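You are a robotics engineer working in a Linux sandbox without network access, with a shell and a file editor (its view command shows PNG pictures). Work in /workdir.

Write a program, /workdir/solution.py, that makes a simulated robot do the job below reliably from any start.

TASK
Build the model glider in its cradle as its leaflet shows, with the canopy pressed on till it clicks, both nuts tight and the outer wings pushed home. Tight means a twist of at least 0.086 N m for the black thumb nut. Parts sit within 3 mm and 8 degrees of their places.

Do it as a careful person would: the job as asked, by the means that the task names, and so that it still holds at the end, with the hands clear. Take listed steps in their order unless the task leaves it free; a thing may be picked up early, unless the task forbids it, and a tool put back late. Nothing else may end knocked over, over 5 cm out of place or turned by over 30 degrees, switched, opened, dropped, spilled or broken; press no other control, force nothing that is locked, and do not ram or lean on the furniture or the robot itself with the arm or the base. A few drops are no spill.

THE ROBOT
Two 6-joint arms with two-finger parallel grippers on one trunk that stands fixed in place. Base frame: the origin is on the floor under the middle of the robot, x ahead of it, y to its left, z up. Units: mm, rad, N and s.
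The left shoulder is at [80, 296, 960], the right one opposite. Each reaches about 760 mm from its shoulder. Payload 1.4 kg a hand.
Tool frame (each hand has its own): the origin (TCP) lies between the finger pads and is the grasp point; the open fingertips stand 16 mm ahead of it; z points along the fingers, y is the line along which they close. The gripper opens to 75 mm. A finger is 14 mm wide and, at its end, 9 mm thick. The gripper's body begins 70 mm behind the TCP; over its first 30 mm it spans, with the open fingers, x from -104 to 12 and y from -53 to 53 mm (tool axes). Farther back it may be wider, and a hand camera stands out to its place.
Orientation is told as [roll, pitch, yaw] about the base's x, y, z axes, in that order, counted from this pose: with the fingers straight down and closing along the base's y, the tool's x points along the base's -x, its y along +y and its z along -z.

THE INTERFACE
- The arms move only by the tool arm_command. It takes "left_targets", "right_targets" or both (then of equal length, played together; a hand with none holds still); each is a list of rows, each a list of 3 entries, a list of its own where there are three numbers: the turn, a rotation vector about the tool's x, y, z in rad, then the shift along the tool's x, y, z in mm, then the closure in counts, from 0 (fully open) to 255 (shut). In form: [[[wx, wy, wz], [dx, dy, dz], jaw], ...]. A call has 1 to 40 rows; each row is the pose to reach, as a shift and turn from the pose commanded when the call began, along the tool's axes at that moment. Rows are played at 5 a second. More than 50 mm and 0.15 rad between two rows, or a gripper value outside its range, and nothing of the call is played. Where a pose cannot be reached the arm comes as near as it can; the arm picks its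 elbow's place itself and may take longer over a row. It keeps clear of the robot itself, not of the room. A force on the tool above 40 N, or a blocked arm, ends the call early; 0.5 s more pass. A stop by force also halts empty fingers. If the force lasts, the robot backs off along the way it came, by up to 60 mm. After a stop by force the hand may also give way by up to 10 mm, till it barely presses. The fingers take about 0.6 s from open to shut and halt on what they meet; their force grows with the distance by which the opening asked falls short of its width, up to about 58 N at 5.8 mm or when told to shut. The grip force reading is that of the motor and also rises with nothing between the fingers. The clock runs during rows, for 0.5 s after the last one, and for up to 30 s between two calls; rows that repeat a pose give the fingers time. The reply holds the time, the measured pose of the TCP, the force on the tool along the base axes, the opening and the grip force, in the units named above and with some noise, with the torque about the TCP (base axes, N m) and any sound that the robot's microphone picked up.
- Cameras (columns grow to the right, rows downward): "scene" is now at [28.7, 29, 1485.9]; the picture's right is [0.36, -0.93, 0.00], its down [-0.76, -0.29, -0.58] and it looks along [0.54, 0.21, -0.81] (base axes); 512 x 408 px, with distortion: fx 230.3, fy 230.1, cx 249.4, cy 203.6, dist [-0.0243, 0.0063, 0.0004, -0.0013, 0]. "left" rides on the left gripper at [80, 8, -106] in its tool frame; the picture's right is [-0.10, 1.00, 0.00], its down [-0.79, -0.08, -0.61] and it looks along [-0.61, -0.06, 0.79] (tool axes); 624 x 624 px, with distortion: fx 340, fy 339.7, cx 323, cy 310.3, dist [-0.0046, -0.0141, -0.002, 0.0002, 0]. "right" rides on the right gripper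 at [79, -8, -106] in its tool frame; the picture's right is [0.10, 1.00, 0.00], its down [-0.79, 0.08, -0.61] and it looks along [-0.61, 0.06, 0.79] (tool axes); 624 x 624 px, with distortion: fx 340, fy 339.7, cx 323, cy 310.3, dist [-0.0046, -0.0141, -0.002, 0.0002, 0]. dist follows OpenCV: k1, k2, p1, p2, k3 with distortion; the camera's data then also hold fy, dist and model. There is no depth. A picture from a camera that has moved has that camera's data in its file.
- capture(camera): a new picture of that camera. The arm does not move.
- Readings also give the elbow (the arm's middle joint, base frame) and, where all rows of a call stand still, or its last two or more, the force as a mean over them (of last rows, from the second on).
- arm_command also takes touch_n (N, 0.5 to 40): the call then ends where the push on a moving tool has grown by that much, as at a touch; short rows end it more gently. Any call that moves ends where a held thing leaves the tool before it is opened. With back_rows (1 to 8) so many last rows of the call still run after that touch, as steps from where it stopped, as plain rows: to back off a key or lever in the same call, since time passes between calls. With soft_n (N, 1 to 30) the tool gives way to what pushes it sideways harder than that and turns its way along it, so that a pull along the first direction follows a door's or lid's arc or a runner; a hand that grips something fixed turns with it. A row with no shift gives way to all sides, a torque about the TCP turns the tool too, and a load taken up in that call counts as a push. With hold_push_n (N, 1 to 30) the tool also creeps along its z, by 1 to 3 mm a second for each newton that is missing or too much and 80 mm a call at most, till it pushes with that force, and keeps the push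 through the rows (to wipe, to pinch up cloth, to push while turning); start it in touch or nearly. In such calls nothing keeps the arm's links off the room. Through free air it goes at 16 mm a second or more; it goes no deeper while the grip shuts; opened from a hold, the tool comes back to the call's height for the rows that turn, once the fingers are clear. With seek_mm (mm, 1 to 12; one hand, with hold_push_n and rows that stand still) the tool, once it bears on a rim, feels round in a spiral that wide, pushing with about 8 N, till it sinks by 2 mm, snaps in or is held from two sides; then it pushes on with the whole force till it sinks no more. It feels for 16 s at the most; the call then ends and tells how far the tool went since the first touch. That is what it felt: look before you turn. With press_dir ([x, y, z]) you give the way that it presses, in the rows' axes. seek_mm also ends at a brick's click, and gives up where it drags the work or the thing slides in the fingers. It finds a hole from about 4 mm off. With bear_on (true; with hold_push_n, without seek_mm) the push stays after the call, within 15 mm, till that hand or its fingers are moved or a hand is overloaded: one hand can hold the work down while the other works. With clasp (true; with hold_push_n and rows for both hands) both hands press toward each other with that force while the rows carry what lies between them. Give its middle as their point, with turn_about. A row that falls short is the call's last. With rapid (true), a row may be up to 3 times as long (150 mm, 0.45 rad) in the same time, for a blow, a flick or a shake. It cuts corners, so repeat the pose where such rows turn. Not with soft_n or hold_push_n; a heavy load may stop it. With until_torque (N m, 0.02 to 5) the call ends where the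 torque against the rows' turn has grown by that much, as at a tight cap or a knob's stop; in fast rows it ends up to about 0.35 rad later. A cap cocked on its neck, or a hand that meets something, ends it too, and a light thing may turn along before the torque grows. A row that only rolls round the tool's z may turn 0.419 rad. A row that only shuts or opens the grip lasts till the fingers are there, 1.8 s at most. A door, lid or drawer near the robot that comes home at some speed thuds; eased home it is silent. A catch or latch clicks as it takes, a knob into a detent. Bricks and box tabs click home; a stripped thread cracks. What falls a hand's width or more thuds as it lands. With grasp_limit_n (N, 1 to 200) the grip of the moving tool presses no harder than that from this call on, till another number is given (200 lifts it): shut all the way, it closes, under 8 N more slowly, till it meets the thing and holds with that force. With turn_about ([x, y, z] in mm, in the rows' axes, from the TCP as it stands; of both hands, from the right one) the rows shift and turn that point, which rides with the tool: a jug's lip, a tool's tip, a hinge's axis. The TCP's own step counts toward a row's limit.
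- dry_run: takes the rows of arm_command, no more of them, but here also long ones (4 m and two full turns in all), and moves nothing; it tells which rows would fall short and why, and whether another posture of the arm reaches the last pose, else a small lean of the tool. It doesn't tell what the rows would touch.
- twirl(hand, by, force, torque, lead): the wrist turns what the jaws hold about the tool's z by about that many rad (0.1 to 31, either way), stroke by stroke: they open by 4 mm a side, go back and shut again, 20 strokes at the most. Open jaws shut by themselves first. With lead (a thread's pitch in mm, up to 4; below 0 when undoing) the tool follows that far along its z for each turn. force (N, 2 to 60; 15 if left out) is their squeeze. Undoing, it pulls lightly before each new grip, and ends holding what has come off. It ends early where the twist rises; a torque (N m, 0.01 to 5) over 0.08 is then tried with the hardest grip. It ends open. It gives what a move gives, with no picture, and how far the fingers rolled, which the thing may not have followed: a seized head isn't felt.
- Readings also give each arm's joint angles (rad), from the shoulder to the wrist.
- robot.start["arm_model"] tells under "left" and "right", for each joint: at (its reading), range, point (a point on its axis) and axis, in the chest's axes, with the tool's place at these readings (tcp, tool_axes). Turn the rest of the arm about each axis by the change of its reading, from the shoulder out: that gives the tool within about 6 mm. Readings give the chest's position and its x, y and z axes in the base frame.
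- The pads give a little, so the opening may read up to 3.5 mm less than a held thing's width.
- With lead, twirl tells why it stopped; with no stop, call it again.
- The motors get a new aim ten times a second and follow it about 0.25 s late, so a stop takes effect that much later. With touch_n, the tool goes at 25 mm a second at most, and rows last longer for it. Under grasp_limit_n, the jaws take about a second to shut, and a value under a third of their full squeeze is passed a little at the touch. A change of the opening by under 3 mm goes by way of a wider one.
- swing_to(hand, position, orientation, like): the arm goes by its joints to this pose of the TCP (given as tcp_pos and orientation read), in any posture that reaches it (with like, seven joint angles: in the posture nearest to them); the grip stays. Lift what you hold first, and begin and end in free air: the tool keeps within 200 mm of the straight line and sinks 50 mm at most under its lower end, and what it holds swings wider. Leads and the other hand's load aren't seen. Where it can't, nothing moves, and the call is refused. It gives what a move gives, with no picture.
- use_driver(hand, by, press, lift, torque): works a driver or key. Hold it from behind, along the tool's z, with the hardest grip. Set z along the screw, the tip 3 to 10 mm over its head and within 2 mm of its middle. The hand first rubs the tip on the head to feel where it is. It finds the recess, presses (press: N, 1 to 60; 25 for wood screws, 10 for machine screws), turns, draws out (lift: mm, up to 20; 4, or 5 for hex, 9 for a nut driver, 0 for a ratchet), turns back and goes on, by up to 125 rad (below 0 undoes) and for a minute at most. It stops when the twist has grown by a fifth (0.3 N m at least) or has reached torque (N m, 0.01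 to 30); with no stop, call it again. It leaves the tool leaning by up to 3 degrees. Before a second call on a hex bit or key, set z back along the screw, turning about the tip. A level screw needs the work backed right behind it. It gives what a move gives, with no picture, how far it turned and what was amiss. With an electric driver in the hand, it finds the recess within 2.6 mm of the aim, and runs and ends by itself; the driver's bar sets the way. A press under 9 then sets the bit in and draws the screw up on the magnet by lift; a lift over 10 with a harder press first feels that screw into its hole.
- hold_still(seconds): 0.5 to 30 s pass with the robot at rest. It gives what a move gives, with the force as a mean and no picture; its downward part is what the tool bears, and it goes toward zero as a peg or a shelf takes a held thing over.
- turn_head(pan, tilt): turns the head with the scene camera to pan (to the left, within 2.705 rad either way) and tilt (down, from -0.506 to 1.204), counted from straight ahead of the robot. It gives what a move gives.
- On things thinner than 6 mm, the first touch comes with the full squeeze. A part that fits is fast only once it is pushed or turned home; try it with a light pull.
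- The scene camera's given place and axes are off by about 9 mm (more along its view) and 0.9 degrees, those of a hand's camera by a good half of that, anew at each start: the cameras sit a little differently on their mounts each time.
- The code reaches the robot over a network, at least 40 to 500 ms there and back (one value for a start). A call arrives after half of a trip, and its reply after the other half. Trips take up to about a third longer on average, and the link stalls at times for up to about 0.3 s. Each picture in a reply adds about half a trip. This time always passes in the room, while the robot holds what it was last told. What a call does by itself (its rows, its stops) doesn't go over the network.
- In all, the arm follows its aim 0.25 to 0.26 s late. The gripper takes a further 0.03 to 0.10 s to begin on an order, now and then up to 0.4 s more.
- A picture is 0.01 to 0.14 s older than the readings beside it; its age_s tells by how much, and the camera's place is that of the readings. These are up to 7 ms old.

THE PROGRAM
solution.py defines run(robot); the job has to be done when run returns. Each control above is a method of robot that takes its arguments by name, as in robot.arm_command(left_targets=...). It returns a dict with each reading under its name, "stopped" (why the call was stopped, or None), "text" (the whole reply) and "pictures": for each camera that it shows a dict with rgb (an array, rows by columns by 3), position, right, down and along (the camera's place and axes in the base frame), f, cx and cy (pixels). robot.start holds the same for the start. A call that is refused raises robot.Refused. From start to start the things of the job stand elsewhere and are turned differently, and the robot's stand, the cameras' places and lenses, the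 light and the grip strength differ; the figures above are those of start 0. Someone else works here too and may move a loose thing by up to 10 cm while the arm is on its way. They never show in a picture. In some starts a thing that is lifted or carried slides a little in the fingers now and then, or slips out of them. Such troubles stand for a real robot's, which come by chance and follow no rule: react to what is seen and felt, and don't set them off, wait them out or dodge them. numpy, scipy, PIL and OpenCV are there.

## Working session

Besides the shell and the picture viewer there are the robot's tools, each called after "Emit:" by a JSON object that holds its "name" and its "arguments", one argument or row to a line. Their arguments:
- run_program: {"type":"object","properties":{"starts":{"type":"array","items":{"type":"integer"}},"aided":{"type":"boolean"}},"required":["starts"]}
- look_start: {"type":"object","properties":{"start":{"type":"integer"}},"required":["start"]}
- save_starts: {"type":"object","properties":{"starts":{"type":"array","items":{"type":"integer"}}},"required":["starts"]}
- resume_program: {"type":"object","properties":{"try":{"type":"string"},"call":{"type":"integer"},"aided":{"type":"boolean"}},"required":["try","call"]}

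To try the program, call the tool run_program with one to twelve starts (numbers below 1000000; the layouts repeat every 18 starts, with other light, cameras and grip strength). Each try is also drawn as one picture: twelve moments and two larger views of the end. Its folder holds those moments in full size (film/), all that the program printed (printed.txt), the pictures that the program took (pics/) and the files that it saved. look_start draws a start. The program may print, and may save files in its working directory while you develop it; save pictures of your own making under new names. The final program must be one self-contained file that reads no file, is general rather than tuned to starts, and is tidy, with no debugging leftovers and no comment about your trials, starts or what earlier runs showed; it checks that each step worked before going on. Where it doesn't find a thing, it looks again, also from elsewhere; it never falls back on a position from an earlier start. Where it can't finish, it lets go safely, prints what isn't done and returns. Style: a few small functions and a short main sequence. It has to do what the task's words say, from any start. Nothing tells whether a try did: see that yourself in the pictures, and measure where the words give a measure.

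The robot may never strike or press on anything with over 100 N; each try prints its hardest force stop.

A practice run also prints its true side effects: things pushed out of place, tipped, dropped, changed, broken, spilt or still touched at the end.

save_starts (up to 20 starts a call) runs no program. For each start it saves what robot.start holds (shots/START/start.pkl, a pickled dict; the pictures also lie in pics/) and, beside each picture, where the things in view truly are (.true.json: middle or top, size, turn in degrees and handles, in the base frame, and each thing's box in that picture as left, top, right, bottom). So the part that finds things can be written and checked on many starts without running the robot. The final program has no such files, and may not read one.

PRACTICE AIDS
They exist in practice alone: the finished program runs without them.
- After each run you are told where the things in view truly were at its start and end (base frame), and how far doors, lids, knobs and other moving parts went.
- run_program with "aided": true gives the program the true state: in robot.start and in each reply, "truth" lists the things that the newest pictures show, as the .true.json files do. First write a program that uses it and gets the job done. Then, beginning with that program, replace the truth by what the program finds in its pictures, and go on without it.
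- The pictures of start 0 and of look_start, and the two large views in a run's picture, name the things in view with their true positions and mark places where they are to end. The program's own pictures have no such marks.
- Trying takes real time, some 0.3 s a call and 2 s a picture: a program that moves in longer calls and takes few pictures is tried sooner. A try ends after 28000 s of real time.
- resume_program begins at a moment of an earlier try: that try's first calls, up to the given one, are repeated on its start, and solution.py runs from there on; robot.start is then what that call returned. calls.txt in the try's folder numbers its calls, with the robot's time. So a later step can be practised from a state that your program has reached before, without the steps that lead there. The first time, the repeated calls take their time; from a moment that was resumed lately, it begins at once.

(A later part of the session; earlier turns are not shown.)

```bash
cd /workdir; cat src/00_head.py src/10_geometry.py src/20_models.py
```

```text
"""Builds the model glider in its cradle, in the order of its leaflet. Units: mm, rad, N."""
import re
from collections import namedtuple
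from itertools import pairwise, product

import cv2
import numpy as np
from numpy.lib.stride_tricks import sliding_window_view
from numpy.linalg import norm
from scipy.ndimage import maximum_filter1d
from scipy.optimize import least_squares
from scipy.spatial import ConvexHull
from scipy.spatial.transform import Rotation

TABLE = 740.0
WORKSPACE = (160, 740), (-520, 620)
# ---------------------------------------------------------------- geometry

def rx(a):
    return np.array([[1, 0, 0], [0, np.cos(a), -np.sin(a)], [0, np.sin(a), np.cos(a)]])


def ry(a):
    return np.array([[np.cos(a), 0, np.sin(a)], [0, 1, 0], [-np.sin(a), 0, np.cos(a)]])


def rz(a):
    return np.array([[np.cos(a), -np.sin(a), 0], [np.sin(a), np.cos(a), 0], [0, 0, 1]])


def pose(position=(0, 0, 0), turn=np.eye(3)):
    matrix = np.eye(4)
    matrix[:3, :3], matrix[:3, 3] = turn, position
    return matrix


def inv(matrix):
    return pose(-matrix[:3, :3].T @ matrix[:3, 3], matrix[:3, :3].T)


def apply(matrix, points):
    return np.asarray(points, float) @ matrix[:3, :3].T + matrix[:3, 3]


def from_step(step):
    """The pose that a shift and a rotation vector stand for."""
    return pose(step[:3], Rotation.from_rotvec(step[3:6]).as_matrix())


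def to_step(matrix):
    return np.r_[matrix[:3, 3], Rotation.from_matrix(matrix[:3, :3]).as_rotvec()]


def heading(matrix):
    return np.arctan2(matrix[1, 0] - matrix[0, 1], matrix[0, 0] + matrix[1, 1])


def raised(matrix, height):
    return pose((0, 0, height)) @ matrix


def unit(vectors):
    return vectors / (norm(vectors, axis=-1, keepdims=True) + 1e-9)


def spread(shift, turn):
    """Standard deviations of a pose, from mm and degrees."""
    return np.r_[np.ones(3) * shift, np.ones(3) * np.radians(turn)]


class Shape:
    """Convex solids (colour, corners) and flat marks (colour, outline, normal), sampled along their edges and faces."""

    def __init__(self, solids, marks=()):
        self.solids, self.marks = solids, marks
        self.corners = np.vstack([item[1] for item in (*solids, *marks)])
        self.low, self.high = self.corners.min(0), self.corners.max(0)
        self.middle = (self.low + self.high) / 2
        self.radius = norm(self.corners - self.middle, axis=1).max()
        hulls = [ConvexHull(corners) for _, corners in solids]
        planes = [np.unique(hull.equations.round(4), axis=0) for hull in hulls]
        self.planes, self.first = np.vstack(planes), np.cumsum([0] + [len(p) for p in planes[:-1]])
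        self.sample_edges(hulls)
        self.sample_faces(hulls)
        self.probes = np.vstack([self.corners, self.points[::2], self.skin[:300]])

    def sample_edges(self, hulls):
        edges, base = [], 0
        for (colour, corners), hull in zip(self.solids, hulls):
            for i, k in np.argwhere(hull.neighbors > np.arange(len(hull.neighbors))[:, None]):
                one, other = hull.equations[[i, hull.neighbors[i, k]], :3]
                if colour and one @ other < 0.9999:
                    edges.append((*(base + np.delete(hull.simplices[i], k)), one, other, one + other, one @ other < 0.6, colour))
            base += len(corners)
        for colour, corners, normal in self.marks:
            for k, corner in enumerate(corners):
                inward = corners.mean(0) - corner
                edges.append((base + k, base + (k + 1) % len(corners), normal, normal, inward, True, colour))
            base += len(corners)
        start, end, *traits = map(np.array, zip(*edges))
        length = norm(self.corners[end] - self.corners[start], axis=1)
        count = np.maximum(1, np.round(length / np.clip(self.radius / 30, 0.7, 2))).astype(int)
        self.start, self.end, self.length = (np.repeat(v, count) for v in (start, end, length / count))
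        self.normal1, self.normal2, self.outward, self.sharp, self.colour = (np.repeat(v, count, axis=0) for v in traits)
        self.share = np.concatenate([(np.arange(n) + 0.5) / n for n in count])[:, None]
        self.points = self.corners[self.start] * (1 - self.share) + self.corners[self.end] * self.share
        self.along = unit(self.corners[self.end] - self.corners[self.start])

    def sample_faces(self, hulls, count=500):
        random = np.random.default_rng(0)
        faces = np.vstack([hull.points[hull.simplices] for hull in hulls])
        area = norm(np.cross(faces[:, 1] - faces[:, 0], faces[:, 2] - faces[:, 0]), axis=1)
        chosen = random.choice(len(faces), count, p=area / area.sum())
        self.skin = np.einsum('nk,nkd->nd', random.dirichlet((1, 1, 1), count), faces[chosen])
        self.skin_normal = np.vstack([hull.equations[:, :3] for hull in hulls])[chosen]
        self.skin_colour = np.repeat([colour for colour, _ in self.solids], [len(h.simplices) for h in hulls])[chosen]

    def distance(self, points):
        """A lower bound of each point's distance from the solids, negative inside."""
        return np.maximum.reduceat(points @ self.planes[:, :3].T + self.planes[:, 3], self.first, axis=1).min(1)

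    def gap(self, points, most):
        """How near the points come to the solids, if nearer than the most."""
        near = points[((points > self.low - most) & (points < self.high + most)).all(1)]
        return min(self.distance(near).min(), most) if len(near) else most

    def hides(self, points, eye, grow):
        """Which points the solids, grown by so much, hide from the eye."""
        ray = eye - points
        nearest = np.clip(((self.middle - points) * ray).sum(1) / (ray * ray).sum(1), 0, 1)
        near = norm(points + nearest[:, None] * ray - self.middle, axis=1) < self.radius + 3
        room = grow - points[near] @ self.planes[:, :3].T - self.planes[:, 3]
        rate = ray[near] @ self.planes[:, :3].T + 1e-9
        enter = np.maximum.reduceat(np.where(rate < 0, room / rate, 0), self.first, axis=1)
        leave = np.minimum.reduceat(np.where(rate > 0, room / rate, 1), self.first, axis=1)
        near[near] = (np.maximum(enter, 0) < leave).any(1)
        return near

    def outline(self, eye):
        """The edge samples that show from the eye, and which of them lie on the silhouette."""
        one, other = (((eye - self.points) * normal).sum(1) for normal in (self.normal1, self.normal2))
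        shown = np.flatnonzero(np.where(self.sharp, np.maximum(one, other) > 0, one * other < 0))
        shown = shown[~self.hides(self.points[shown], eye, -0.15)]
        return shown, (one * other < 0)[shown]


class Thing:
    """A rigid body. Its place is given in its parent's frame, or in the base frame if it has none."""

    def __init__(self, name, shape, place=None, parent=None):
        self.name, self.shape, self.place, self.parent = name, shape, place, parent

    @property
    def pose(self):
        return self.parent.pose @ self.place if self.parent else self.place

    @property
    def middle(self):
        return apply(self.pose, self.shape.middle)

    def put(self, where, parent):
        self.parent, self.place = parent, inv(parent.pose) @ where if parent else where

    def rides_on(self, other):
        return self is other or (self.parent is not None and self.parent.rides_on(other))
# ---------------------------------------------------------------- models of the parts

UP, SPARE_SLOT = (0, 0, 1), (0, 80, 0)
COLOURS = {  # typical colour, tolerance of its tint, darkest and lightest value
    'mat': ((75, 115, 92), 0.03, 40, 190), 'white': ((240, 238, 232), 0.035, 130, 400), 'black': ((42, 44, 43), 0.05, 0, 75),
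    'grey': ((68, 70, 72), 0.025, 45, 150), 'steel': ((160, 155, 155), 0.05, 70, 400), 'hole': ((120, 110, 100), 1.0, 0, 400),
    'blue': ((38, 64, 135), 0.08, 50, 230), 'red': ((226, 55, 48), 0.07, 110, 400), 'green': ((58, 185, 92), 0.05, 110, 300),
    'orange': ((237, 122, 38), 0.045, 150, 400), 'yellow': ((160, 135, 22), 0.06, 60, 400), 'brass': ((110, 96, 22), 0.07, 45, 400),
    'copper': ((130, 62, 20), 0.08, 35, 300), 'wood': ((152, 106, 61), 0.04, 60, 250), 'ply': ((205, 173, 116), 0.03, 120, 400)}


def mirrored(points):
    points = np.array(points, float)
    return np.vstack([points, points[::-1] * (1, -1, 1)])


def box(x0, x1, y0, y1, z0, z1):
    return np.array(list(product((x0, x1), (y0, y1), (z0, z1))), float)


def slab(outline, z0, z1):
    return mirrored([(x, y, z) for z in (z0, z1) for x, y in outline])


def oblong(x0, x1, half, z):
    return mirrored([(x0, half, z), (x1, half, z)])


def ring(x, z, radius, count=16):
    angles = np.arange(count) * 2 * np.pi / count
    return np.c_[x + radius * np.cos(angles), radius * np.sin(angles), np.full(count, z)]


def upright(x, *profile, count=24):
    """A turned body on a vertical axis, from (height, radius) pairs."""
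    return np.vstack([ring(x, z, radius, count) for z, radius in profile])


def lying(z, *profile, count=20):
    """A turned body along x, from (x, radius) pairs."""
    return upright(z, *profile, count=count)[:, ::-1]


def cradle_shape():
    def cheek(x0, x1, y0, y1, z0, z1):
        return np.array([(x, y, z) for x in (x0, x1) for y, z in ((y0, z0), (y1, z0), (y1, z1), (y0 + ~2.22, z1), (y0, z1 - ~1.67))])
    plate, half, end, top, post, post_half, inner, outer = ~8.44, ~23.53, ~55.20, ~29.76, ~45.48, ~14.41, ~18.50, ~40.99
    cheeks = [cheek(x0, x1, inner, half, top, ~45.04) for x0, x1 in ((-end, -outer), (outer, end))]
    cheeks.append(cheek(~187.99, ~200.04, ~9.51, post_half, post, ~55.57))
    solids = [('ply', slab([(~-71.03, 36), (~223.77, 36)], 0, plate)), ('wood', box(-end, end, -half, half, plate, top)),
              ('wood', box(~182.14, ~205.85, -post_half, post_half, plate, post))]
    return Shape(solids + [('wood', c * (1, side, 1)) for c in cheeks for side in (1, -1)], [('hole', oblong(~-26.8, ~34.7, ~3.69, top), UP)])


def fuselage_shape():
    deck, half, seat, seat_half, tail, tail_half = ~29.78, ~17.85, ~45.68, ~13.76, ~31.54, ~9.17
    sections = [(~-116.76, ~3.08, ~22.90, 15), (~-109.36, ~8.67, ~27.03, 8), (~-97.65, ~12.91, ~29.28, 3), (~-81.55, ~16.02, deck, 0),
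                (~-59.30, half, deck, 0), (~50.82, half, deck, 0), (~80.31, ~13.68, deck, 8), (~107.32, ~6.77, deck, 18)]
    hull = mirrored([(x, w, top - drop) for x, w, top, _ in sections for drop in (0, 1)])
    belly = mirrored([point for x, w, top, low in sections for point in
                      ((x, w - 0.3, top - 1), (x, w - 0.3, 0.6 * low + 0.4 * top), (x, 0.7 * w, 0.9 * low + 0.1 * top), (x, 0.4 * w, low))])
    solids = [('white', hull), ('', belly), ('black', lying(~23.64, (105, 5), (159, 5))), ('black', box(~-30.4, ~29.3, -3, 3, ~-8.13, 0)),
              ('white', slab([(~-3.95, seat_half), (~50.47, seat_half), (~73.39, ~10.23), (~89.24, ~6.25)], deck, seat)),
              ('white', box(~158.77, ~232.10, -tail_half, tail_half, ~17.71, tail))]
    for x, foot, top, radius in ((~19.31, seat, ~63.33, 2.4), (~43.21, seat, ~52.21, 2), (~175.06, tail, ~45.08, 2.4), (~195.01, tail, ~37.85, 2)):
        solids.append(('steel', upright(x, (foot, radius), (top, radius), count=12)))
    holes = [ring(~-68.63, deck, ~7.41, 24), oblong(~-55.11, ~-14.20, ~9.46, deck), oblong(~65.21, ~82.97, ~2.87, seat), oblong(~207.02, ~226.80, ~2.89, tail)]
    x0, x1, z0, z1 = ~-55.62, ~44.22, ~17.96, ~22.01
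    stripe = np.array([(x0, half, z0), (x1, half, z0), (x1, half, z1), (x0, half, z1)])
    return Shape(solids, [('hole', hole, UP) for hole in holes] + [('hole', stripe * (1, side, 1), (0, side, 0)) for side in (1, -1)])


def aerofoil(y, front=-28, rear=28, thickness=1.0):
    profile = [(-28, 0), (-28, ~4.50), (~-25.18, ~7.17), (~-17.20, ~9.59), (-8, 10), (~6.08, ~8.40), (28, ~2.95), (28, 0)]
    return np.array([(front + (x + 28) / 56 * (rear - front), y, z * thickness) for x, z in profile])


def centre_shape():
    end, front, rear, taper, tip = ~44.37, ~-13.13, ~-3.16, ~65.94, ~70.33
    outline = ((front, end), (rear, end), (rear, taper), (~-5.01, tip), (~-10.43, tip), (front, taper))
    tongue = np.array([(x, y, z) for x, y in outline for z in (~4.68, ~7.28)])
    return Shape([('white', mirrored(aerofoil(end))), ('black', tongue), ('black', tongue * (1, -1, 1))],
                 [('hole', ring(~-10.16, ~9.82, ~2.81), UP), ('hole', ring(~13.65, ~6.06, ~2.45), UP)])


def wing_shape(colour, side):
    joint = aerofoil(~40.24)
    outer = [joint, aerofoil(~110.41, ~-25.94, ~24.84, ~0.87), aerofoil(~155.05, ~-20.14, ~20.91, ~0.66), aerofoil(170, ~-9.22, ~16.83, ~0.41)]
    x0, x1, z0, z1 = ~-13.67, ~-2.63, ~3.44, ~6.84
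    socket = np.array([(x0, 0, z0), (x1, 0, z0), (x1, 0, z1), (x0, 0, z1)])
    return Shape([('white', np.vstack([aerofoil(0), joint]) * (1, side, 1)), (colour, np.vstack(outer) * (1, side, 1))],
                 [('hole', socket, (0, -side, 0))])


def tailplane_shape():
    top, tip = ~5.76, ~66.16
    return Shape([('orange', slab([(~-21.30, ~12.03), (~-10.28, ~58.11), (~-1.20, tip), (21, tip)], 0, top))],
                 [('hole', ring(~-7.19, top, ~2.87), UP), ('hole', ring(~12.79, top, ~2.38), UP)])


def pod_shape():
    axis, radius, rear, hub, prop, half, tab = ~48.71, ~9.16, ~12.02, ~19.07, ~22.22, ~4.46, ~8.55
    stations = ((3, 0.5, ~2.39), (~15.00, ~1.24, ~4.03), (~30.25, 0.8, ~2.32))
    blade = np.array([(prop + s * dx, y, s * dz) for y, dx, dz in stations for s in (1, -1)] + [(prop + 1, 13, 0), (prop - 1, 13, 0)])
    return Shape([('grey', lying(axis, (~-22.17, ~2.13), (~-17.11, ~7.12), (~-9.19, radius), (rear, radius))),
                  ('copper', lying(axis, (rear, 7.5), (hub, 7.5))), ('black', lying(axis, (hub, ~3.75), (~24.80, ~3.58), (~29.45, 0.5), count=10)),
                  ('black', blade + (0, 0, axis)), ('black', blade * (1, -1, -1) + (0, 0, axis)),
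                  ('grey', box(~-10.69, ~10.42, -half, half, 12, axis - 7)), ('grey', box(-tab, tab, -2.5, 2.5, 0, 12))])


def fin_shape():
    top = ~55.83
    outline = ((~-12.17, 0), (~4.79, ~51.86), (~9.81, top), (~25.64, top), (~29.79, ~51.89), (~25.76, 0))
    return Shape([('blue', mirrored([(x, 3, z) for x, z in outline])), ('blue', box(-9.5, 9.5, -2.5, 2.5, -11, 0))])


def canopy_shape():
    sections = ((-46, ~5.71, ~2.57), (~-37.28, ~12.40, ~11.13), (~-22.16, ~16.44, ~17.90), (~0.10, ~17.38, ~21.71), (~24.76, ~17.30, ~21.07), (46, ~16.54, ~19.09))
    arch = np.abs([(np.cos(a), np.sin(a)) for a in np.linspace(0, np.pi / 2, 7)]) ** ~0.66
    return Shape([('blue', mirrored([(x, half * c, height * s) for x, half, height in sections for c, s in arch]))])


def battery_shape():
    label = ~16.88
    return Shape([('yellow', box(-20, 20, -9, 9, 0, 24))], [('yellow', oblong(-label, label, ~6.38, 24), UP)])


def weight_shape():
    return Shape([('brass', upright(0, (0, 5.5), (1.5, 7), (22.5, 7), (24, 5.5)))])


def nut_shape():
    radius = ~8.80
    return Shape([('black', upright(0, (0, radius), (~10.35, radius)))])


def rack_shape(front, rear, half, rail):
    """A holder's plate and its two rails, under a part that lies on them."""
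    return Shape([('wood', box(front, rear, -half, half, -18, -12))]
                 + [('wood', box(front + 5, rear - 5, y - 4, y + 4, -12, 0)) for y in (rail, -rail)])


def trestle_shape():
    """The fuselage's holder, under the fuselage."""
    cheeks = [box(x, x + 20, y, y + 8, 0, 16) for x, y in product((-60, 36), (-26, 18))]
    return Shape([('wood', block) for block in (box(-61, 189, -26, 26, -16, 0), box(165, 189, -15, 15, 0, 16), *cheeks)])


def stand_shape():
    """The fin's holder with its spare slot, under the fin."""
    return Shape([('wood', box(-25, 25, -20, 100, -20, 0))], [('hole', oblong(-10.5, 10.5, 3.5, 0) + SPARE_SLOT, UP)])


def finger_shape(side):
    """A finger in the tool's frame, with the jaws shut."""
    sections = ((16, -6.6, 5.7, 0.3, 2.7), (2.2, -18.6, 5.8, 0.35, 5.0), (-12.8, -31.9, 5.9, 1.15, 7.7), (-54.4, -68.7, 6.2, 3.5, 25.0))
    corners = np.array([(x, side * y, z) for z, far, near, inner, outer in sections for x in (far, near) for y in (inner, outer)])
    return Shape([('', corners[k:k + 8]) for k in (0, 4, 8)] + [('', box(-97, 6.2, -25 * side, 26 * side, -64, -55))],
                 [('hole', corners[[2, 6, 14, 15, 11, 3]], (1, 0, 0)), ('hole', corners[[0, 4, 12, 14, 6, 2]], (0, -side, 0))])


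def hand_shape():
    """The gripper's body, the wrist and the camera on its stalk, in the tool's frame."""
    camera = apply(pose((80, 0, -106), ry(-0.66)), box(-15, 15, -24, 24, -28, 0))
    return Shape([('black', box(-104, 12, -53, 53, -100, -62)), ('', upright(-44, (-200, 70), (-125, 70), (-100, 35), count=8)),
                  ('black', camera), ('', box(0, 85, -20, 20, -140, -112))])
```

```bash
cd /workdir; cat src/30_vision.py src/40_arm.py
```

```text
# ---------------------------------------------------------------- vision

class Picture:
    """A picture with its camera's pose, its colours balanced on the green mat."""

    def __init__(self, shot, camera):
        self.camera, self.eye, self.maps = camera, camera[:3, 3], {}
        self.matrix = np.array([[shot['f'], 0, shot['cx']], [0, shot['fy'], shot['cy']], [0, 0, 1]])
        self.dist = np.array(shot['dist'], float)
        self.rgb = shot['rgb'].astype('f4')
        hue, saturation, value = cv2.split(cv2.cvtColor(self.rgb, cv2.COLOR_RGB2HSV))
        mat = (abs(hue - 145) < 30) & (abs(saturation - 0.37) < 0.17) & (value > 40)
        gain = COLOURS['mat'][0] / np.median(self.rgb[mat], axis=0) if mat.mean() > 0.02 else np.ones(3)
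        self.tint, self.light = tint_and_light(cv2.GaussianBlur(self.rgb, (0, 0), 0.6) * gain.astype('f4'))
        self.free = np.pad(np.ones(np.array(mat.shape) - 12, 'u1'), 6)

    def cover(self, things):
        """Leaves out the part of the picture that these things take up."""
        for thing in things:
            for _, corners in thing.shape.solids[:1 if thing.name in ('left', 'right') else None]:
                outline = cv2.convexHull(self.project(apply(thing.pose, corners)).clip(-3000, 3000).round().astype('i4'))
                cv2.fillConvexPoly(self.free, outline, 0)
                cv2.polylines(self.free, [outline], True, 0, 6)

    def project(self, points):
        local = (points - self.eye) @ self.camera[:3, :3]
        x, y = (local[..., k] / np.maximum(local[..., 2], 1e-3) for k in (0, 1))
        k1, k2, p1, p2, _ = self.dist
        r2 = np.minimum(x * x + y * y, 2.5)
        radial = 1 + k1 * r2 + k2 * r2 * r2
        u, v = x * radial + 2 * p1 * x * y + p2 * (r2 + 2 * x * x), y * radial + p1 * (r2 + 2 * y * y) + 2 * p2 * x * y
        return np.stack([u, v], -1) * np.diag(self.matrix)[:2] + self.matrix[:2, 2]

    def is_free(self, pixels):
        at = np.clip(pixels.round(), 0, np.array(self.free.shape[::-1]) - 1).astype(int)
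        return self.free[at[..., 1], at[..., 0]] > 0

    def shows(self, points, blockers=(), grow=0.4):
        shown = self.is_free(self.project(points))
        for thing in blockers:
            into = inv(thing.pose)
            shown[shown] = ~thing.shape.hides(apply(into, points[shown]), apply(into, self.eye), grow)
        return shown

    def likeness(self, colour):
        """For each pixel, from 0 to 1, how well it suits the colour."""
        if colour not in self.maps:
            rgb, tolerance, darkest, lightest = COLOURS[colour]
            off_tint = norm(self.tint - tint_and_light(np.array(rgb, 'f4'))[0], axis=-1) / tolerance
            off_light = (self.light - np.clip(self.light, np.log(darkest + 10), np.log(lightest + 10))) / 0.15
            self.maps[colour] = np.exp(-0.5 * (off_tint ** 2 + off_light ** 2)).astype('f4')
        return self.maps[colour]

    def suits(self, colours, pixels):
        """The likeness at rows of pixels, each row for its own colour."""
        result = np.zeros(pixels.shape[:2], 'f4')
        for colour in set(colours):
            result[colours == colour] = pick(self.likeness(colour), pixels[colours == colour])
        return result


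def camera_pose(shot):
    return pose(shot['position'], Rotation.from_matrix(np.c_[shot['right'], shot['down'], shot['along']]).as_matrix())


def tint_and_light(rgb):
    return (rgb + 12) / (rgb + 12).sum(-1, keepdims=True), np.log(rgb.max(-1) + 10)


def pick(image, pixels, kind=cv2.INTER_LINEAR):
    return cv2.remap(image, pixels.astype('f4'), None, kind, borderMode=cv2.BORDER_REPLICATE)


def trace(picture, thing, scene):
    """The thing's edge samples that the picture should show: points, pixels, outward normals in the picture,
    their shift per mm of the point's shift, lengths in pixels, colours, and which lie on the silhouette."""
    shape, where = thing.shape, thing.pose
    index, rim = shape.outline(apply(inv(where), picture.eye))
    points = apply(where, shape.points[index])
    shown = picture.shows(points, [other for other in scene if other is not thing])
    index, rim, points = index[shown], rim[shown], points[shown]
    pixels = picture.project(points)
    slope = np.stack([(picture.project(points + 0.01 * axis) - pixels) / 0.01 for axis in np.eye(3)], 2)
    along, outward = (np.einsum('nij,nj->ni', slope, v[index] @ where[:3, :3].T) for v in (shape.along, shape.outward))
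    normal = unit(along[:, ::-1] * (1, -1))
    normal *= np.where((normal * outward).sum(1) < 0, -1, 1)[:, None]
    length = norm(along, axis=1) * shape.length[index]
    return points, pixels, normal, np.einsum('ni,nij->nj', normal, slope), length, shape.colour[index], rim, index


def edge_profile(picture, pixels, normal, colours, reach):
    """Along each normal, in half pixels out to the reach: the picture's gradient, and from 0 to 1 how much it looks like that edge."""
    offsets = np.arange(-reach - 0.5, reach + 0.6, 0.5)
    line = pixels[:, None] + offsets[:, None] * normal[:, None]
    across = (normal[:, ::-1] * (1, -1))[:, None]
    rgb = sum(pick(picture.rgb, line + k * across, cv2.INTER_CUBIC) for k in (-1, 0, 1)) / 3
    gradient = norm(rgb[:, 2:] - rgb[:, :-2], axis=2)
    inside = picture.suits(colours, line[:, 1:-1] - 1.8 * normal[:, None])
    peak = gradient >= maximum_filter1d(gradient, 5, axis=1)
    strength = np.maximum(gradient - 3, 0)
    return gradient, peak * strength / (strength + 8) * (0.3 + 0.7 * inside)


def gather(pictures, things, scene, pivot, reach):
    """For all shown edge samples: their outward shift in pixels per step of the pivot, their weights and their profiles."""
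    rows = []
    for picture, thing in product(pictures, things):
        points, pixels, normal, slope, length, colours, rim, _ = trace(picture, thing, scene)
        if len(points):
            shift = np.c_[slope @ pivot[:3, :3], np.cross(points - pivot[:3, 3], slope) @ pivot[:3, :3], rim]
            rows.append((shift, np.minimum(length, 4), *edge_profile(picture, pixels, normal, colours, reach)))
    return [np.concatenate(column) for column in zip(*rows)]


def coarse_step(shift, weight, likely, sigma, reach):
    """The step that lays the most edge samples on likely edges, by an annealed random search."""
    random = np.random.default_rng(0)
    rows = random.choice(len(weight), 250, p=weight / weight.sum())
    shift, likely = shift[rows, :6], likely[rows]
    steps = random.normal(size=(3000, 6)) * sigma * random.uniform(0.3, 1.3, (3000, 1))
    for blur in np.geomspace(max(reach / 8, 1.2), 0.8, 5):
        near = np.exp(-0.5 * (np.arange(-6, 6.1, 0.5) / blur) ** 2)
        padded = np.pad(likely, ((0, 0), (13, 13)))
        table = (sliding_window_view(padded, len(near), axis=1) * near).max(2)
        at = np.clip(np.rint(2 * (steps @ shift.T + reach) + 1).astype(int), 0, table.shape[1] - 1)
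        score = 60 * table[np.arange(len(rows)), at].mean(1) - 0.5 * ((steps / sigma) ** 2).sum(1)
        best = steps[np.argsort(-score)[:60]]
        scatter = np.linalg.inv(6 * shift.T @ shift / len(rows) / blur ** 2 + np.diag(4 / sigma ** 2))
        steps = np.vstack([best, np.repeat(best, 16, 0) + random.normal(size=(960, 6)) @ np.linalg.cholesky(scatter).T])
    return best[0]


def nearest_edges(gradient, likely, reach):
    """For each profile, the offset of its likeliest edge near the middle, and how likely that is."""
    offsets = np.arange(-reach, reach + 0.1, 0.5)
    at = 1 + (likely * np.exp(-0.5 * (offsets / (0.55 * reach)) ** 2))[:, 1:-1].argmax(1)
    before, here, after = (gradient[np.arange(len(at)), at + k] for k in (-1, 0, 1))
    fraction = np.clip(0.25 * (before - after) / np.minimum(before + after - 2 * here, -1e-6), -0.25, 0.25)
    return offsets[at] + fraction, likely[np.arange(len(at)), at]


def fit(pictures, thing, sigma, scene, pivot=None):
    """Moves the thing, with all that rides on it, until its edges lie on those in the pictures. Sigma tells how far off
    it may be, along and about the pivot's axes. Returns the share of its outline that the pictures bear out."""
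    things = [other for other in scene if other.rides_on(thing)]
    pivot = pose(thing.middle, thing.pose[:3, :3]) if pivot is None else pivot
    grip, step = inv(pivot) @ thing.pose, np.zeros(7)
    prior = np.diag(np.r_[sigma, 0.25] ** -2.0)
    for stage, reach in enumerate((2, 0, 4, 3, 2.5, 2.5)):
        reach = reach or np.clip(np.ceil(2.5 * np.percentile(norm(shift[:, :6] * sigma, axis=1), 80)), 5, 40)
        rows = gather(pictures, things, scene, pivot @ from_step(step), reach)
        if not rows or rows[1].sum() < 25:
            return 0.0
        shift, weight, gradient, likely = rows
        if stage == 1:
            step[:6] = coarse_step(shift, weight, likely, sigma, reach)
        elif stage > 1:
            offset, sure = nearest_edges(gradient, likely, reach)
            offset, change = offset - shift[:, 6] * step[6], np.zeros(7)
            for _ in range(4):
                miss = offset - shift @ change
                trust = weight * sure / (1 + (miss / (reach / 4)) ** 2) ** 2 / (1 + weight.sum() / 1200)
                change = np.linalg.solve(shift.T * trust @ shift + prior, shift.T @ (trust * offset) - prior @ step)
            step += change
        thing.put(pivot @ from_step(step) @ grip, thing.parent)
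    return float(np.average(np.minimum(sure / 0.5, 1) * np.exp(-0.5 * (miss / 0.9) ** 2), weights=weight))


def colour_scores(picture, shape, poses):
    """For each pose, how well the faces' colours show within the outline and not just outside of it."""
    skin = np.flatnonzero((shape.skin_colour != '') & (shape.distance(shape.skin) > -0.2))[:110]
    edge = np.random.default_rng(0).choice(np.flatnonzero((shape.normal1 != shape.normal2).any(1)), 260)
    turns, shifts = poses[:, :3, :3], poses[:, None, :3, 3]
    view = unit(np.einsum('nji,nj->ni', turns, picture.eye - poses[:, :3, 3]) - shape.middle)
    margin = 2 + 2 * norm(picture.eye - poses[0, :3, 3]) / picture.matrix[0, 0]
    facing = np.maximum(shape.skin_normal[skin] @ view.T, 0)
    on_rim = (shape.normal1[edge] @ view.T) * (shape.normal2[edge] @ view.T) < 0
    inside, outside = (picture.project(points @ turns.transpose(0, 2, 1) + shifts).transpose(1, 0, 2)
                       for points in (shape.skin[skin], shape.points[edge] + margin * unit(shape.outward[edge])))
    within = np.where(picture.is_free(inside), picture.suits(shape.skin_colour[skin], inside), 0.3)
    beyond = np.where(picture.is_free(outside), picture.suits(shape.colour[edge], outside), 0.3)
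    return (within * facing).sum(0) / (facing.sum(0) + 1e-6) * (1 - (beyond * on_rim).sum(0) / (on_rim.sum(0) + 1e-6))


def level_poses(places, rest):
    """The resting pose, turned about the vertical and shifted, for rows of (x, y, heading)."""
    poses = np.tile(np.eye(4), (len(places), 1, 1))
    poses[:, :3, :3], poses[:, :2, 3] = Rotation.from_euler('z', places[:, 2:]).as_matrix(), places[:, :2]
    return poses @ rest


def guesses(picture, shape, rest, blockers, count=3):
    """The likeliest few poses of a shape that rests so somewhere on the table, judged by colours."""
    random, middle = np.random.default_rng(0), apply(rest, shape.middle)
    rest, pitch = pose(-middle * (1, 1, 0)) @ rest, np.clip(shape.radius / 5, 3, 12)
    grid = np.array(list(product(np.arange(*WORKSPACE[0], pitch), np.arange(*WORKSPACE[1], pitch), middle[2:])))
    grid = grid[picture.shows(grid)]
    size = int(np.clip(shape.radius * picture.matrix[0, 0] / (picture.eye[2] - TABLE) / 2, 1, 15))
    near_mat = cv2.dilate(picture.likeness('mat'), np.ones((4 * size + 9,) * 2))
    promise = cv2.blur(picture.likeness(max(COLOURS, key=list(shape.skin_colour).count)), (size, size)) * near_mat
    promise = promise[tuple(picture.project(grid).round().astype(int).T[::-1])] * picture.shows(grid, blockers, 3.0)
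    seeds = grid[np.argsort(-promise)[:min(500, (promise > 0.15).sum())], :2]
    if not len(seeds):
        return []
    places = np.c_[seeds[random.integers(len(seeds), size=3000)], random.uniform(-np.pi, np.pi, 3000)]
    scale = np.array([pitch, pitch, 0.25])
    for shrink in (1, 0.6, 0.35, 0.2, 0):
        scores = colour_scores(picture, shape, level_poses(places, rest))
        order = np.argsort(-scores)
        cells = np.floor(places[order] / (scale * (3, 3, 2) * max(shrink, 0.6)))
        best = order[np.sort(np.unique(cells, axis=0, return_index=True)[1])][:60]
        places = np.repeat(places[best], 12, 0)
        places[np.arange(len(places)) % 12 > 0] += random.normal(size=(11 * len(best), 3)) * scale * shrink
    found = []
    for where, score in zip(level_poses(places[::12], rest), scores[best]):
        if score > 0.2 and all(norm(apply(where, shape.corners) - apply(other, shape.corners), axis=1).max() > shape.radius for other in found):
            found.append(where)
    return found[:count]
# ---------------------------------------------------------------- arms

DOWN = np.diag([-1.0, 1, -1])
LINKS, ELBOW_BEND, WRIST_TO_TCP = np.array([264, np.hypot(245, 60), 74]), np.arctan2(60, 245), np.array([44, 0, 166.35])
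LOWEST, HIGHEST = np.array([-2.5, -1.5, 0.4, -1.536, -1.536, -2.059]), np.array([2.5, 2.059, 3.05, 1.536, 1.536, 2.059])
# What the readings miss: the shoulder's shift, the joints' offsets, their flex and play under load, and the tool's seat.
ERROR_SPREAD = np.r_[20, 20, 5, 0.05, 0.012, 0.012, 0.03, 0.03, 0.03, 0.002, 0.002, 0.005, 0.005, [0.002] * 4, spread(0.7, 0.4)]
USUAL_ERRORS = np.r_[np.zeros(9), 0.001, 0.001, 0.005, 0.002, [0.002] * 4, np.zeros(6)]


class Trouble(Exception):
    """A step has not gone as it should."""


def link_ends(joints):
    """Radius and height of the elbow, of the forearm's end and of the wrist, from the shoulder."""
    slopes = np.cumsum(joints[1:4]) - (0, ELBOW_BEND, 0)
    return 20 + np.cumsum(LINKS * np.sin(slopes)), np.cumsum(LINKS * np.cos(slopes))


def forward(joints):
    radius, height = link_ends(joints)
    turn = rz(joints[0]) @ ry(joints[1:4].sum() - np.pi) @ rx(joints[4]) @ rz(joints[5]) @ DOWN
    return pose(rz(joints[0]) @ (radius[2], 0, height[2]) + turn @ WRIST_TO_TCP, turn)


def inverse(tool):
    """The joints for a pose of the tool, or for an array of poses. Out of reach, the elbow comes out beyond its limit."""
    turn = tool[..., :3, :3] @ DOWN
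    x, y, z = np.moveaxis(tool[..., :3, 3] - tool[..., :3, :3] @ WRIST_TO_TCP, -1, 0)
    azimuth = np.arctan2(y, x)
    cos, sin = np.cos(azimuth)[..., None], np.sin(azimuth)[..., None]
    outward, sideways = cos * turn[..., 0, :] + sin * turn[..., 1, :], cos * turn[..., 1, :] - sin * turn[..., 0, :]
    slope = np.pi + np.arctan2(outward[..., 2], turn[..., 2, 2])
    radius, height = np.hypot(x, y) - 20 - LINKS[2] * np.sin(slope), z - LINKS[2] * np.cos(slope)
    stretch = (radius ** 2 + height ** 2 - LINKS[0] ** 2 - LINKS[1] ** 2) / (2 * LINKS[0] * LINKS[1])
    bend = np.arccos(stretch.clip(-1, 1))
    shoulder = np.arctan2(radius, height) - np.arctan2(LINKS[1] * np.sin(bend), LINKS[0] + LINKS[1] * np.cos(bend))
    elbow, lean, roll = bend + ELBOW_BEND, -np.arcsin(sideways[..., 2].clip(-1, 1)), np.arctan2(sideways[..., 0], sideways[..., 1])
    return np.stack([azimuth, shoulder, elbow, slope - shoulder - elbow, lean, roll], -1)


def leeway(joints):
    return np.minimum(joints - LOWEST, HIGHEST - joints).min(-1)


def deflection(joints, errors):
    """How far the links stand from the joints' readings."""
    (elbow, forearm, wrist), slope = link_ends(joints)[0], joints[1:4].sum()
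    hand = wrist + 66 * np.sin(slope) * np.cos(joints[4])
    load = 0.01 * np.array([1.2 * elbow + forearm + 1.2 * hand, forearm + 1.2 * hand - 2.2 * elbow,
                            1.2 * (hand - forearm), 55 * np.sin(joints[4]) * np.cos(slope)])
    return errors[3:9] + np.r_[0, errors[9:13] * load + errors[13:17] * np.tanh(load / 0.05), 0]


def separation(one, other, lever=100):
    """The distance between two poses in mm, a turn counted at the end of a lever."""
    return norm(to_step(inv(one) @ other) * (1, 1, 1, lever, lever, lever))


class Arm(Thing):
    """An arm with its hand and camera. Its pose is that of the fingers, corrected for what the readings miss."""

    def __init__(self, robot, name, side):
        super().__init__(name, hand_shape())
        self.robot, self.side, self.shoulder = robot, side, pose((60, 300 * side, 960))
        self.errors, self.sightings, self.jaw, self.load = USUAL_ERRORS.copy(), [], 0, None
        self.fingers = {side: Thing('finger', finger_shape(side), parent=self) for side in (1, -1)}
        self.take(robot.start)
        self.aim = self.joints
        self.mount = self.rated_mount = inv(self.shoulder @ forward(self.joints)) @ camera_pose(robot.start['pictures'][name])

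    def tool(self, joints, errors=None):
        errors = self.errors if errors is None else errors
        return pose(errors[:3]) @ self.shoulder @ forward(joints + deflection(joints, errors)) @ from_step(errors[17:])

    def solve_roughly(self, tools):
        return inverse(inv(pose(self.errors[:3]) @ self.shoulder) @ tools @ from_step(-self.errors[17:])) - self.errors[3:9]

    def solve(self, tool):
        """The joints' readings at which the fingers truly have this pose."""
        rough = self.solve_roughly(tool)
        return rough + self.errors[3:9] - deflection(rough, self.errors)

    def take(self, reply):
        turn = Rotation.from_euler('xyz', reply[self.name + '_orientation']).as_matrix() @ DOWN
        self.read(pose(reply[self.name + '_tcp_pos'], turn))
        self.width, self.force = reply[self.name + '_width'], np.array(reply[self.name + '_wrist_force'])
        for side, finger in self.fingers.items():
            finger.place = pose((0, side * self.width / 2, 0))
        return reply

    def read(self, reading):
        self.joints = inverse(inv(self.shoulder) @ reading)
        self.place = self.tool(self.joints)

    def look(self):
        shot = self.robot.capture(camera=self.name)['pictures'][self.name]
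        self.read(camera_pose(shot) @ inv(self.rated_mount))
        picture = Picture(shot, self.pose @ self.mount)
        picture.shot, picture.joints = shot, self.joints
        picture.cover([self, *self.fingers.values()])
        return picture

    def find_fingers(self, shots):
        """Finds how the camera sits on the hand, from pictures of the open fingers."""
        pictures = [Picture(shot, self.mount) for shot in shots]
        one = Thing('finger', self.fingers[1].shape, self.fingers[1].place)
        other = Thing('finger', self.fingers[-1].shape, inv(one.place) @ self.fingers[-1].place, one)
        for shift in (5, 1):
            fit(pictures, one, spread(shift, 0.4), [one, other], self.mount)
        self.mount = self.fingers[1].place @ inv(one.pose) @ self.mount

    def calibrate(self, landmark):
        """Finds the errors that best explain where the camera has seen a fixed landmark."""
        def misses(scaled):
            errors = USUAL_ERRORS + scaled * ERROR_SPREAD
            seen = [to_step(inv(landmark) @ self.tool(joints, errors) @ self.mount @ sighting) for joints, sighting in self.sightings]
            return np.r_[(np.array(seen) / spread(0.5, 0.15)).ravel(), scaled]
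        scaled = least_squares(misses, (self.errors - USUAL_ERRORS) / ERROR_SPREAD, max_nfev=8).x
        self.errors = USUAL_ERRORS + scaled * ERROR_SPREAD
        self.place = self.tool(self.joints)

    def play(self, path, **options):
        """Commands the joints through the path. After an early stop the command is taken to be where the arm is."""
        for first in range(0, len(path), 40):
            part, origin, lag = path[first:first + 40], inv(forward(self.aim)), self.aim - self.joints
            rows = [[step[3:].tolist(), step[:3].tolist(), self.jaw] for step in (to_step(origin @ forward(joints)) for joints in part)]
            reply = self.take(self.robot.arm_command(**{self.name + '_targets': rows}, **options))
            short = re.search(r'as far as the arm can: row (\d+)', reply['text'])
            self.aim = part[int(short[1]) - 1] if short else self.joints + lag if reply['stopped'] else part[-1]
            if short or (reply['stopped'] and not options):
                raise Trouble(f'the {self.name} arm was held up')
        return reply

    def steps_to(self, start, end, stride=40):
        """Evenly spaced joints from start to end, near enough to each other for rows."""
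        sweep = sum(separation(forward(a), forward(b), 330) for a, b in pairwise(np.linspace(start, end, 5)))
        return list(np.linspace(start, end, int(1.2 * sweep / stride) + 2)[1:])

    def follow(self, corners):
        """Moves through these joints' readings, in free air."""
        lag = np.clip(self.aim - self.joints, -0.015, 0.015)
        aims = [self.aim, *np.clip(np.array(corners) + lag, LOWEST + 0.005, HIGHEST - 0.005)]
        self.play([joints for start, end in pairwise(aims) for joints in self.steps_to(start, end)])

    def line_to(self, goal, stride, **options):
        """Moves the fingers straight to the goal."""
        step, lag = to_step(inv(self.pose) @ goal), self.aim - self.joints
        shares = np.linspace(0, 1, int(separation(self.pose, goal, 330) / stride) + 2)[1:]
        path = [self.solve(self.pose @ from_step(share * step)) + lag for share in shares]
        if leeway(np.array(path)).min() < 0:
            raise Trouble(f'the {self.name} arm cannot reach that far')
        return self.play(path, **options)

    def settle(self, goal, within=0.5, tries=6):
        """Moves to the goal, and makes up for the joints' friction until the readings agree."""
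        for _ in range(tries):
            if separation(self.pose, goal, 30) < within:
                break
            self.line_to(goal, 15)
            note(' s', self, goal)  #dev

    def open_to(self, width, **options):
        self.jaw = int(np.clip(round(255 * (1 - width / 75)), 0, 255))
        return self.play([self.aim] * 2, **options)

    def renew_aim(self):
        """Sets the command outright, which rows only ever change by steps."""
        self.aim = self.joints + np.clip(self.aim - self.joints, -0.015, 0.015)
        tool = self.shoulder @ forward(self.aim)
        turn = Rotation.from_matrix(tool[:3, :3] @ DOWN).as_euler('xyz')
        self.take(self.robot.swing_to(hand=self.name, position=tool[:3, 3].tolist(), orientation=turn.tolist()))
```

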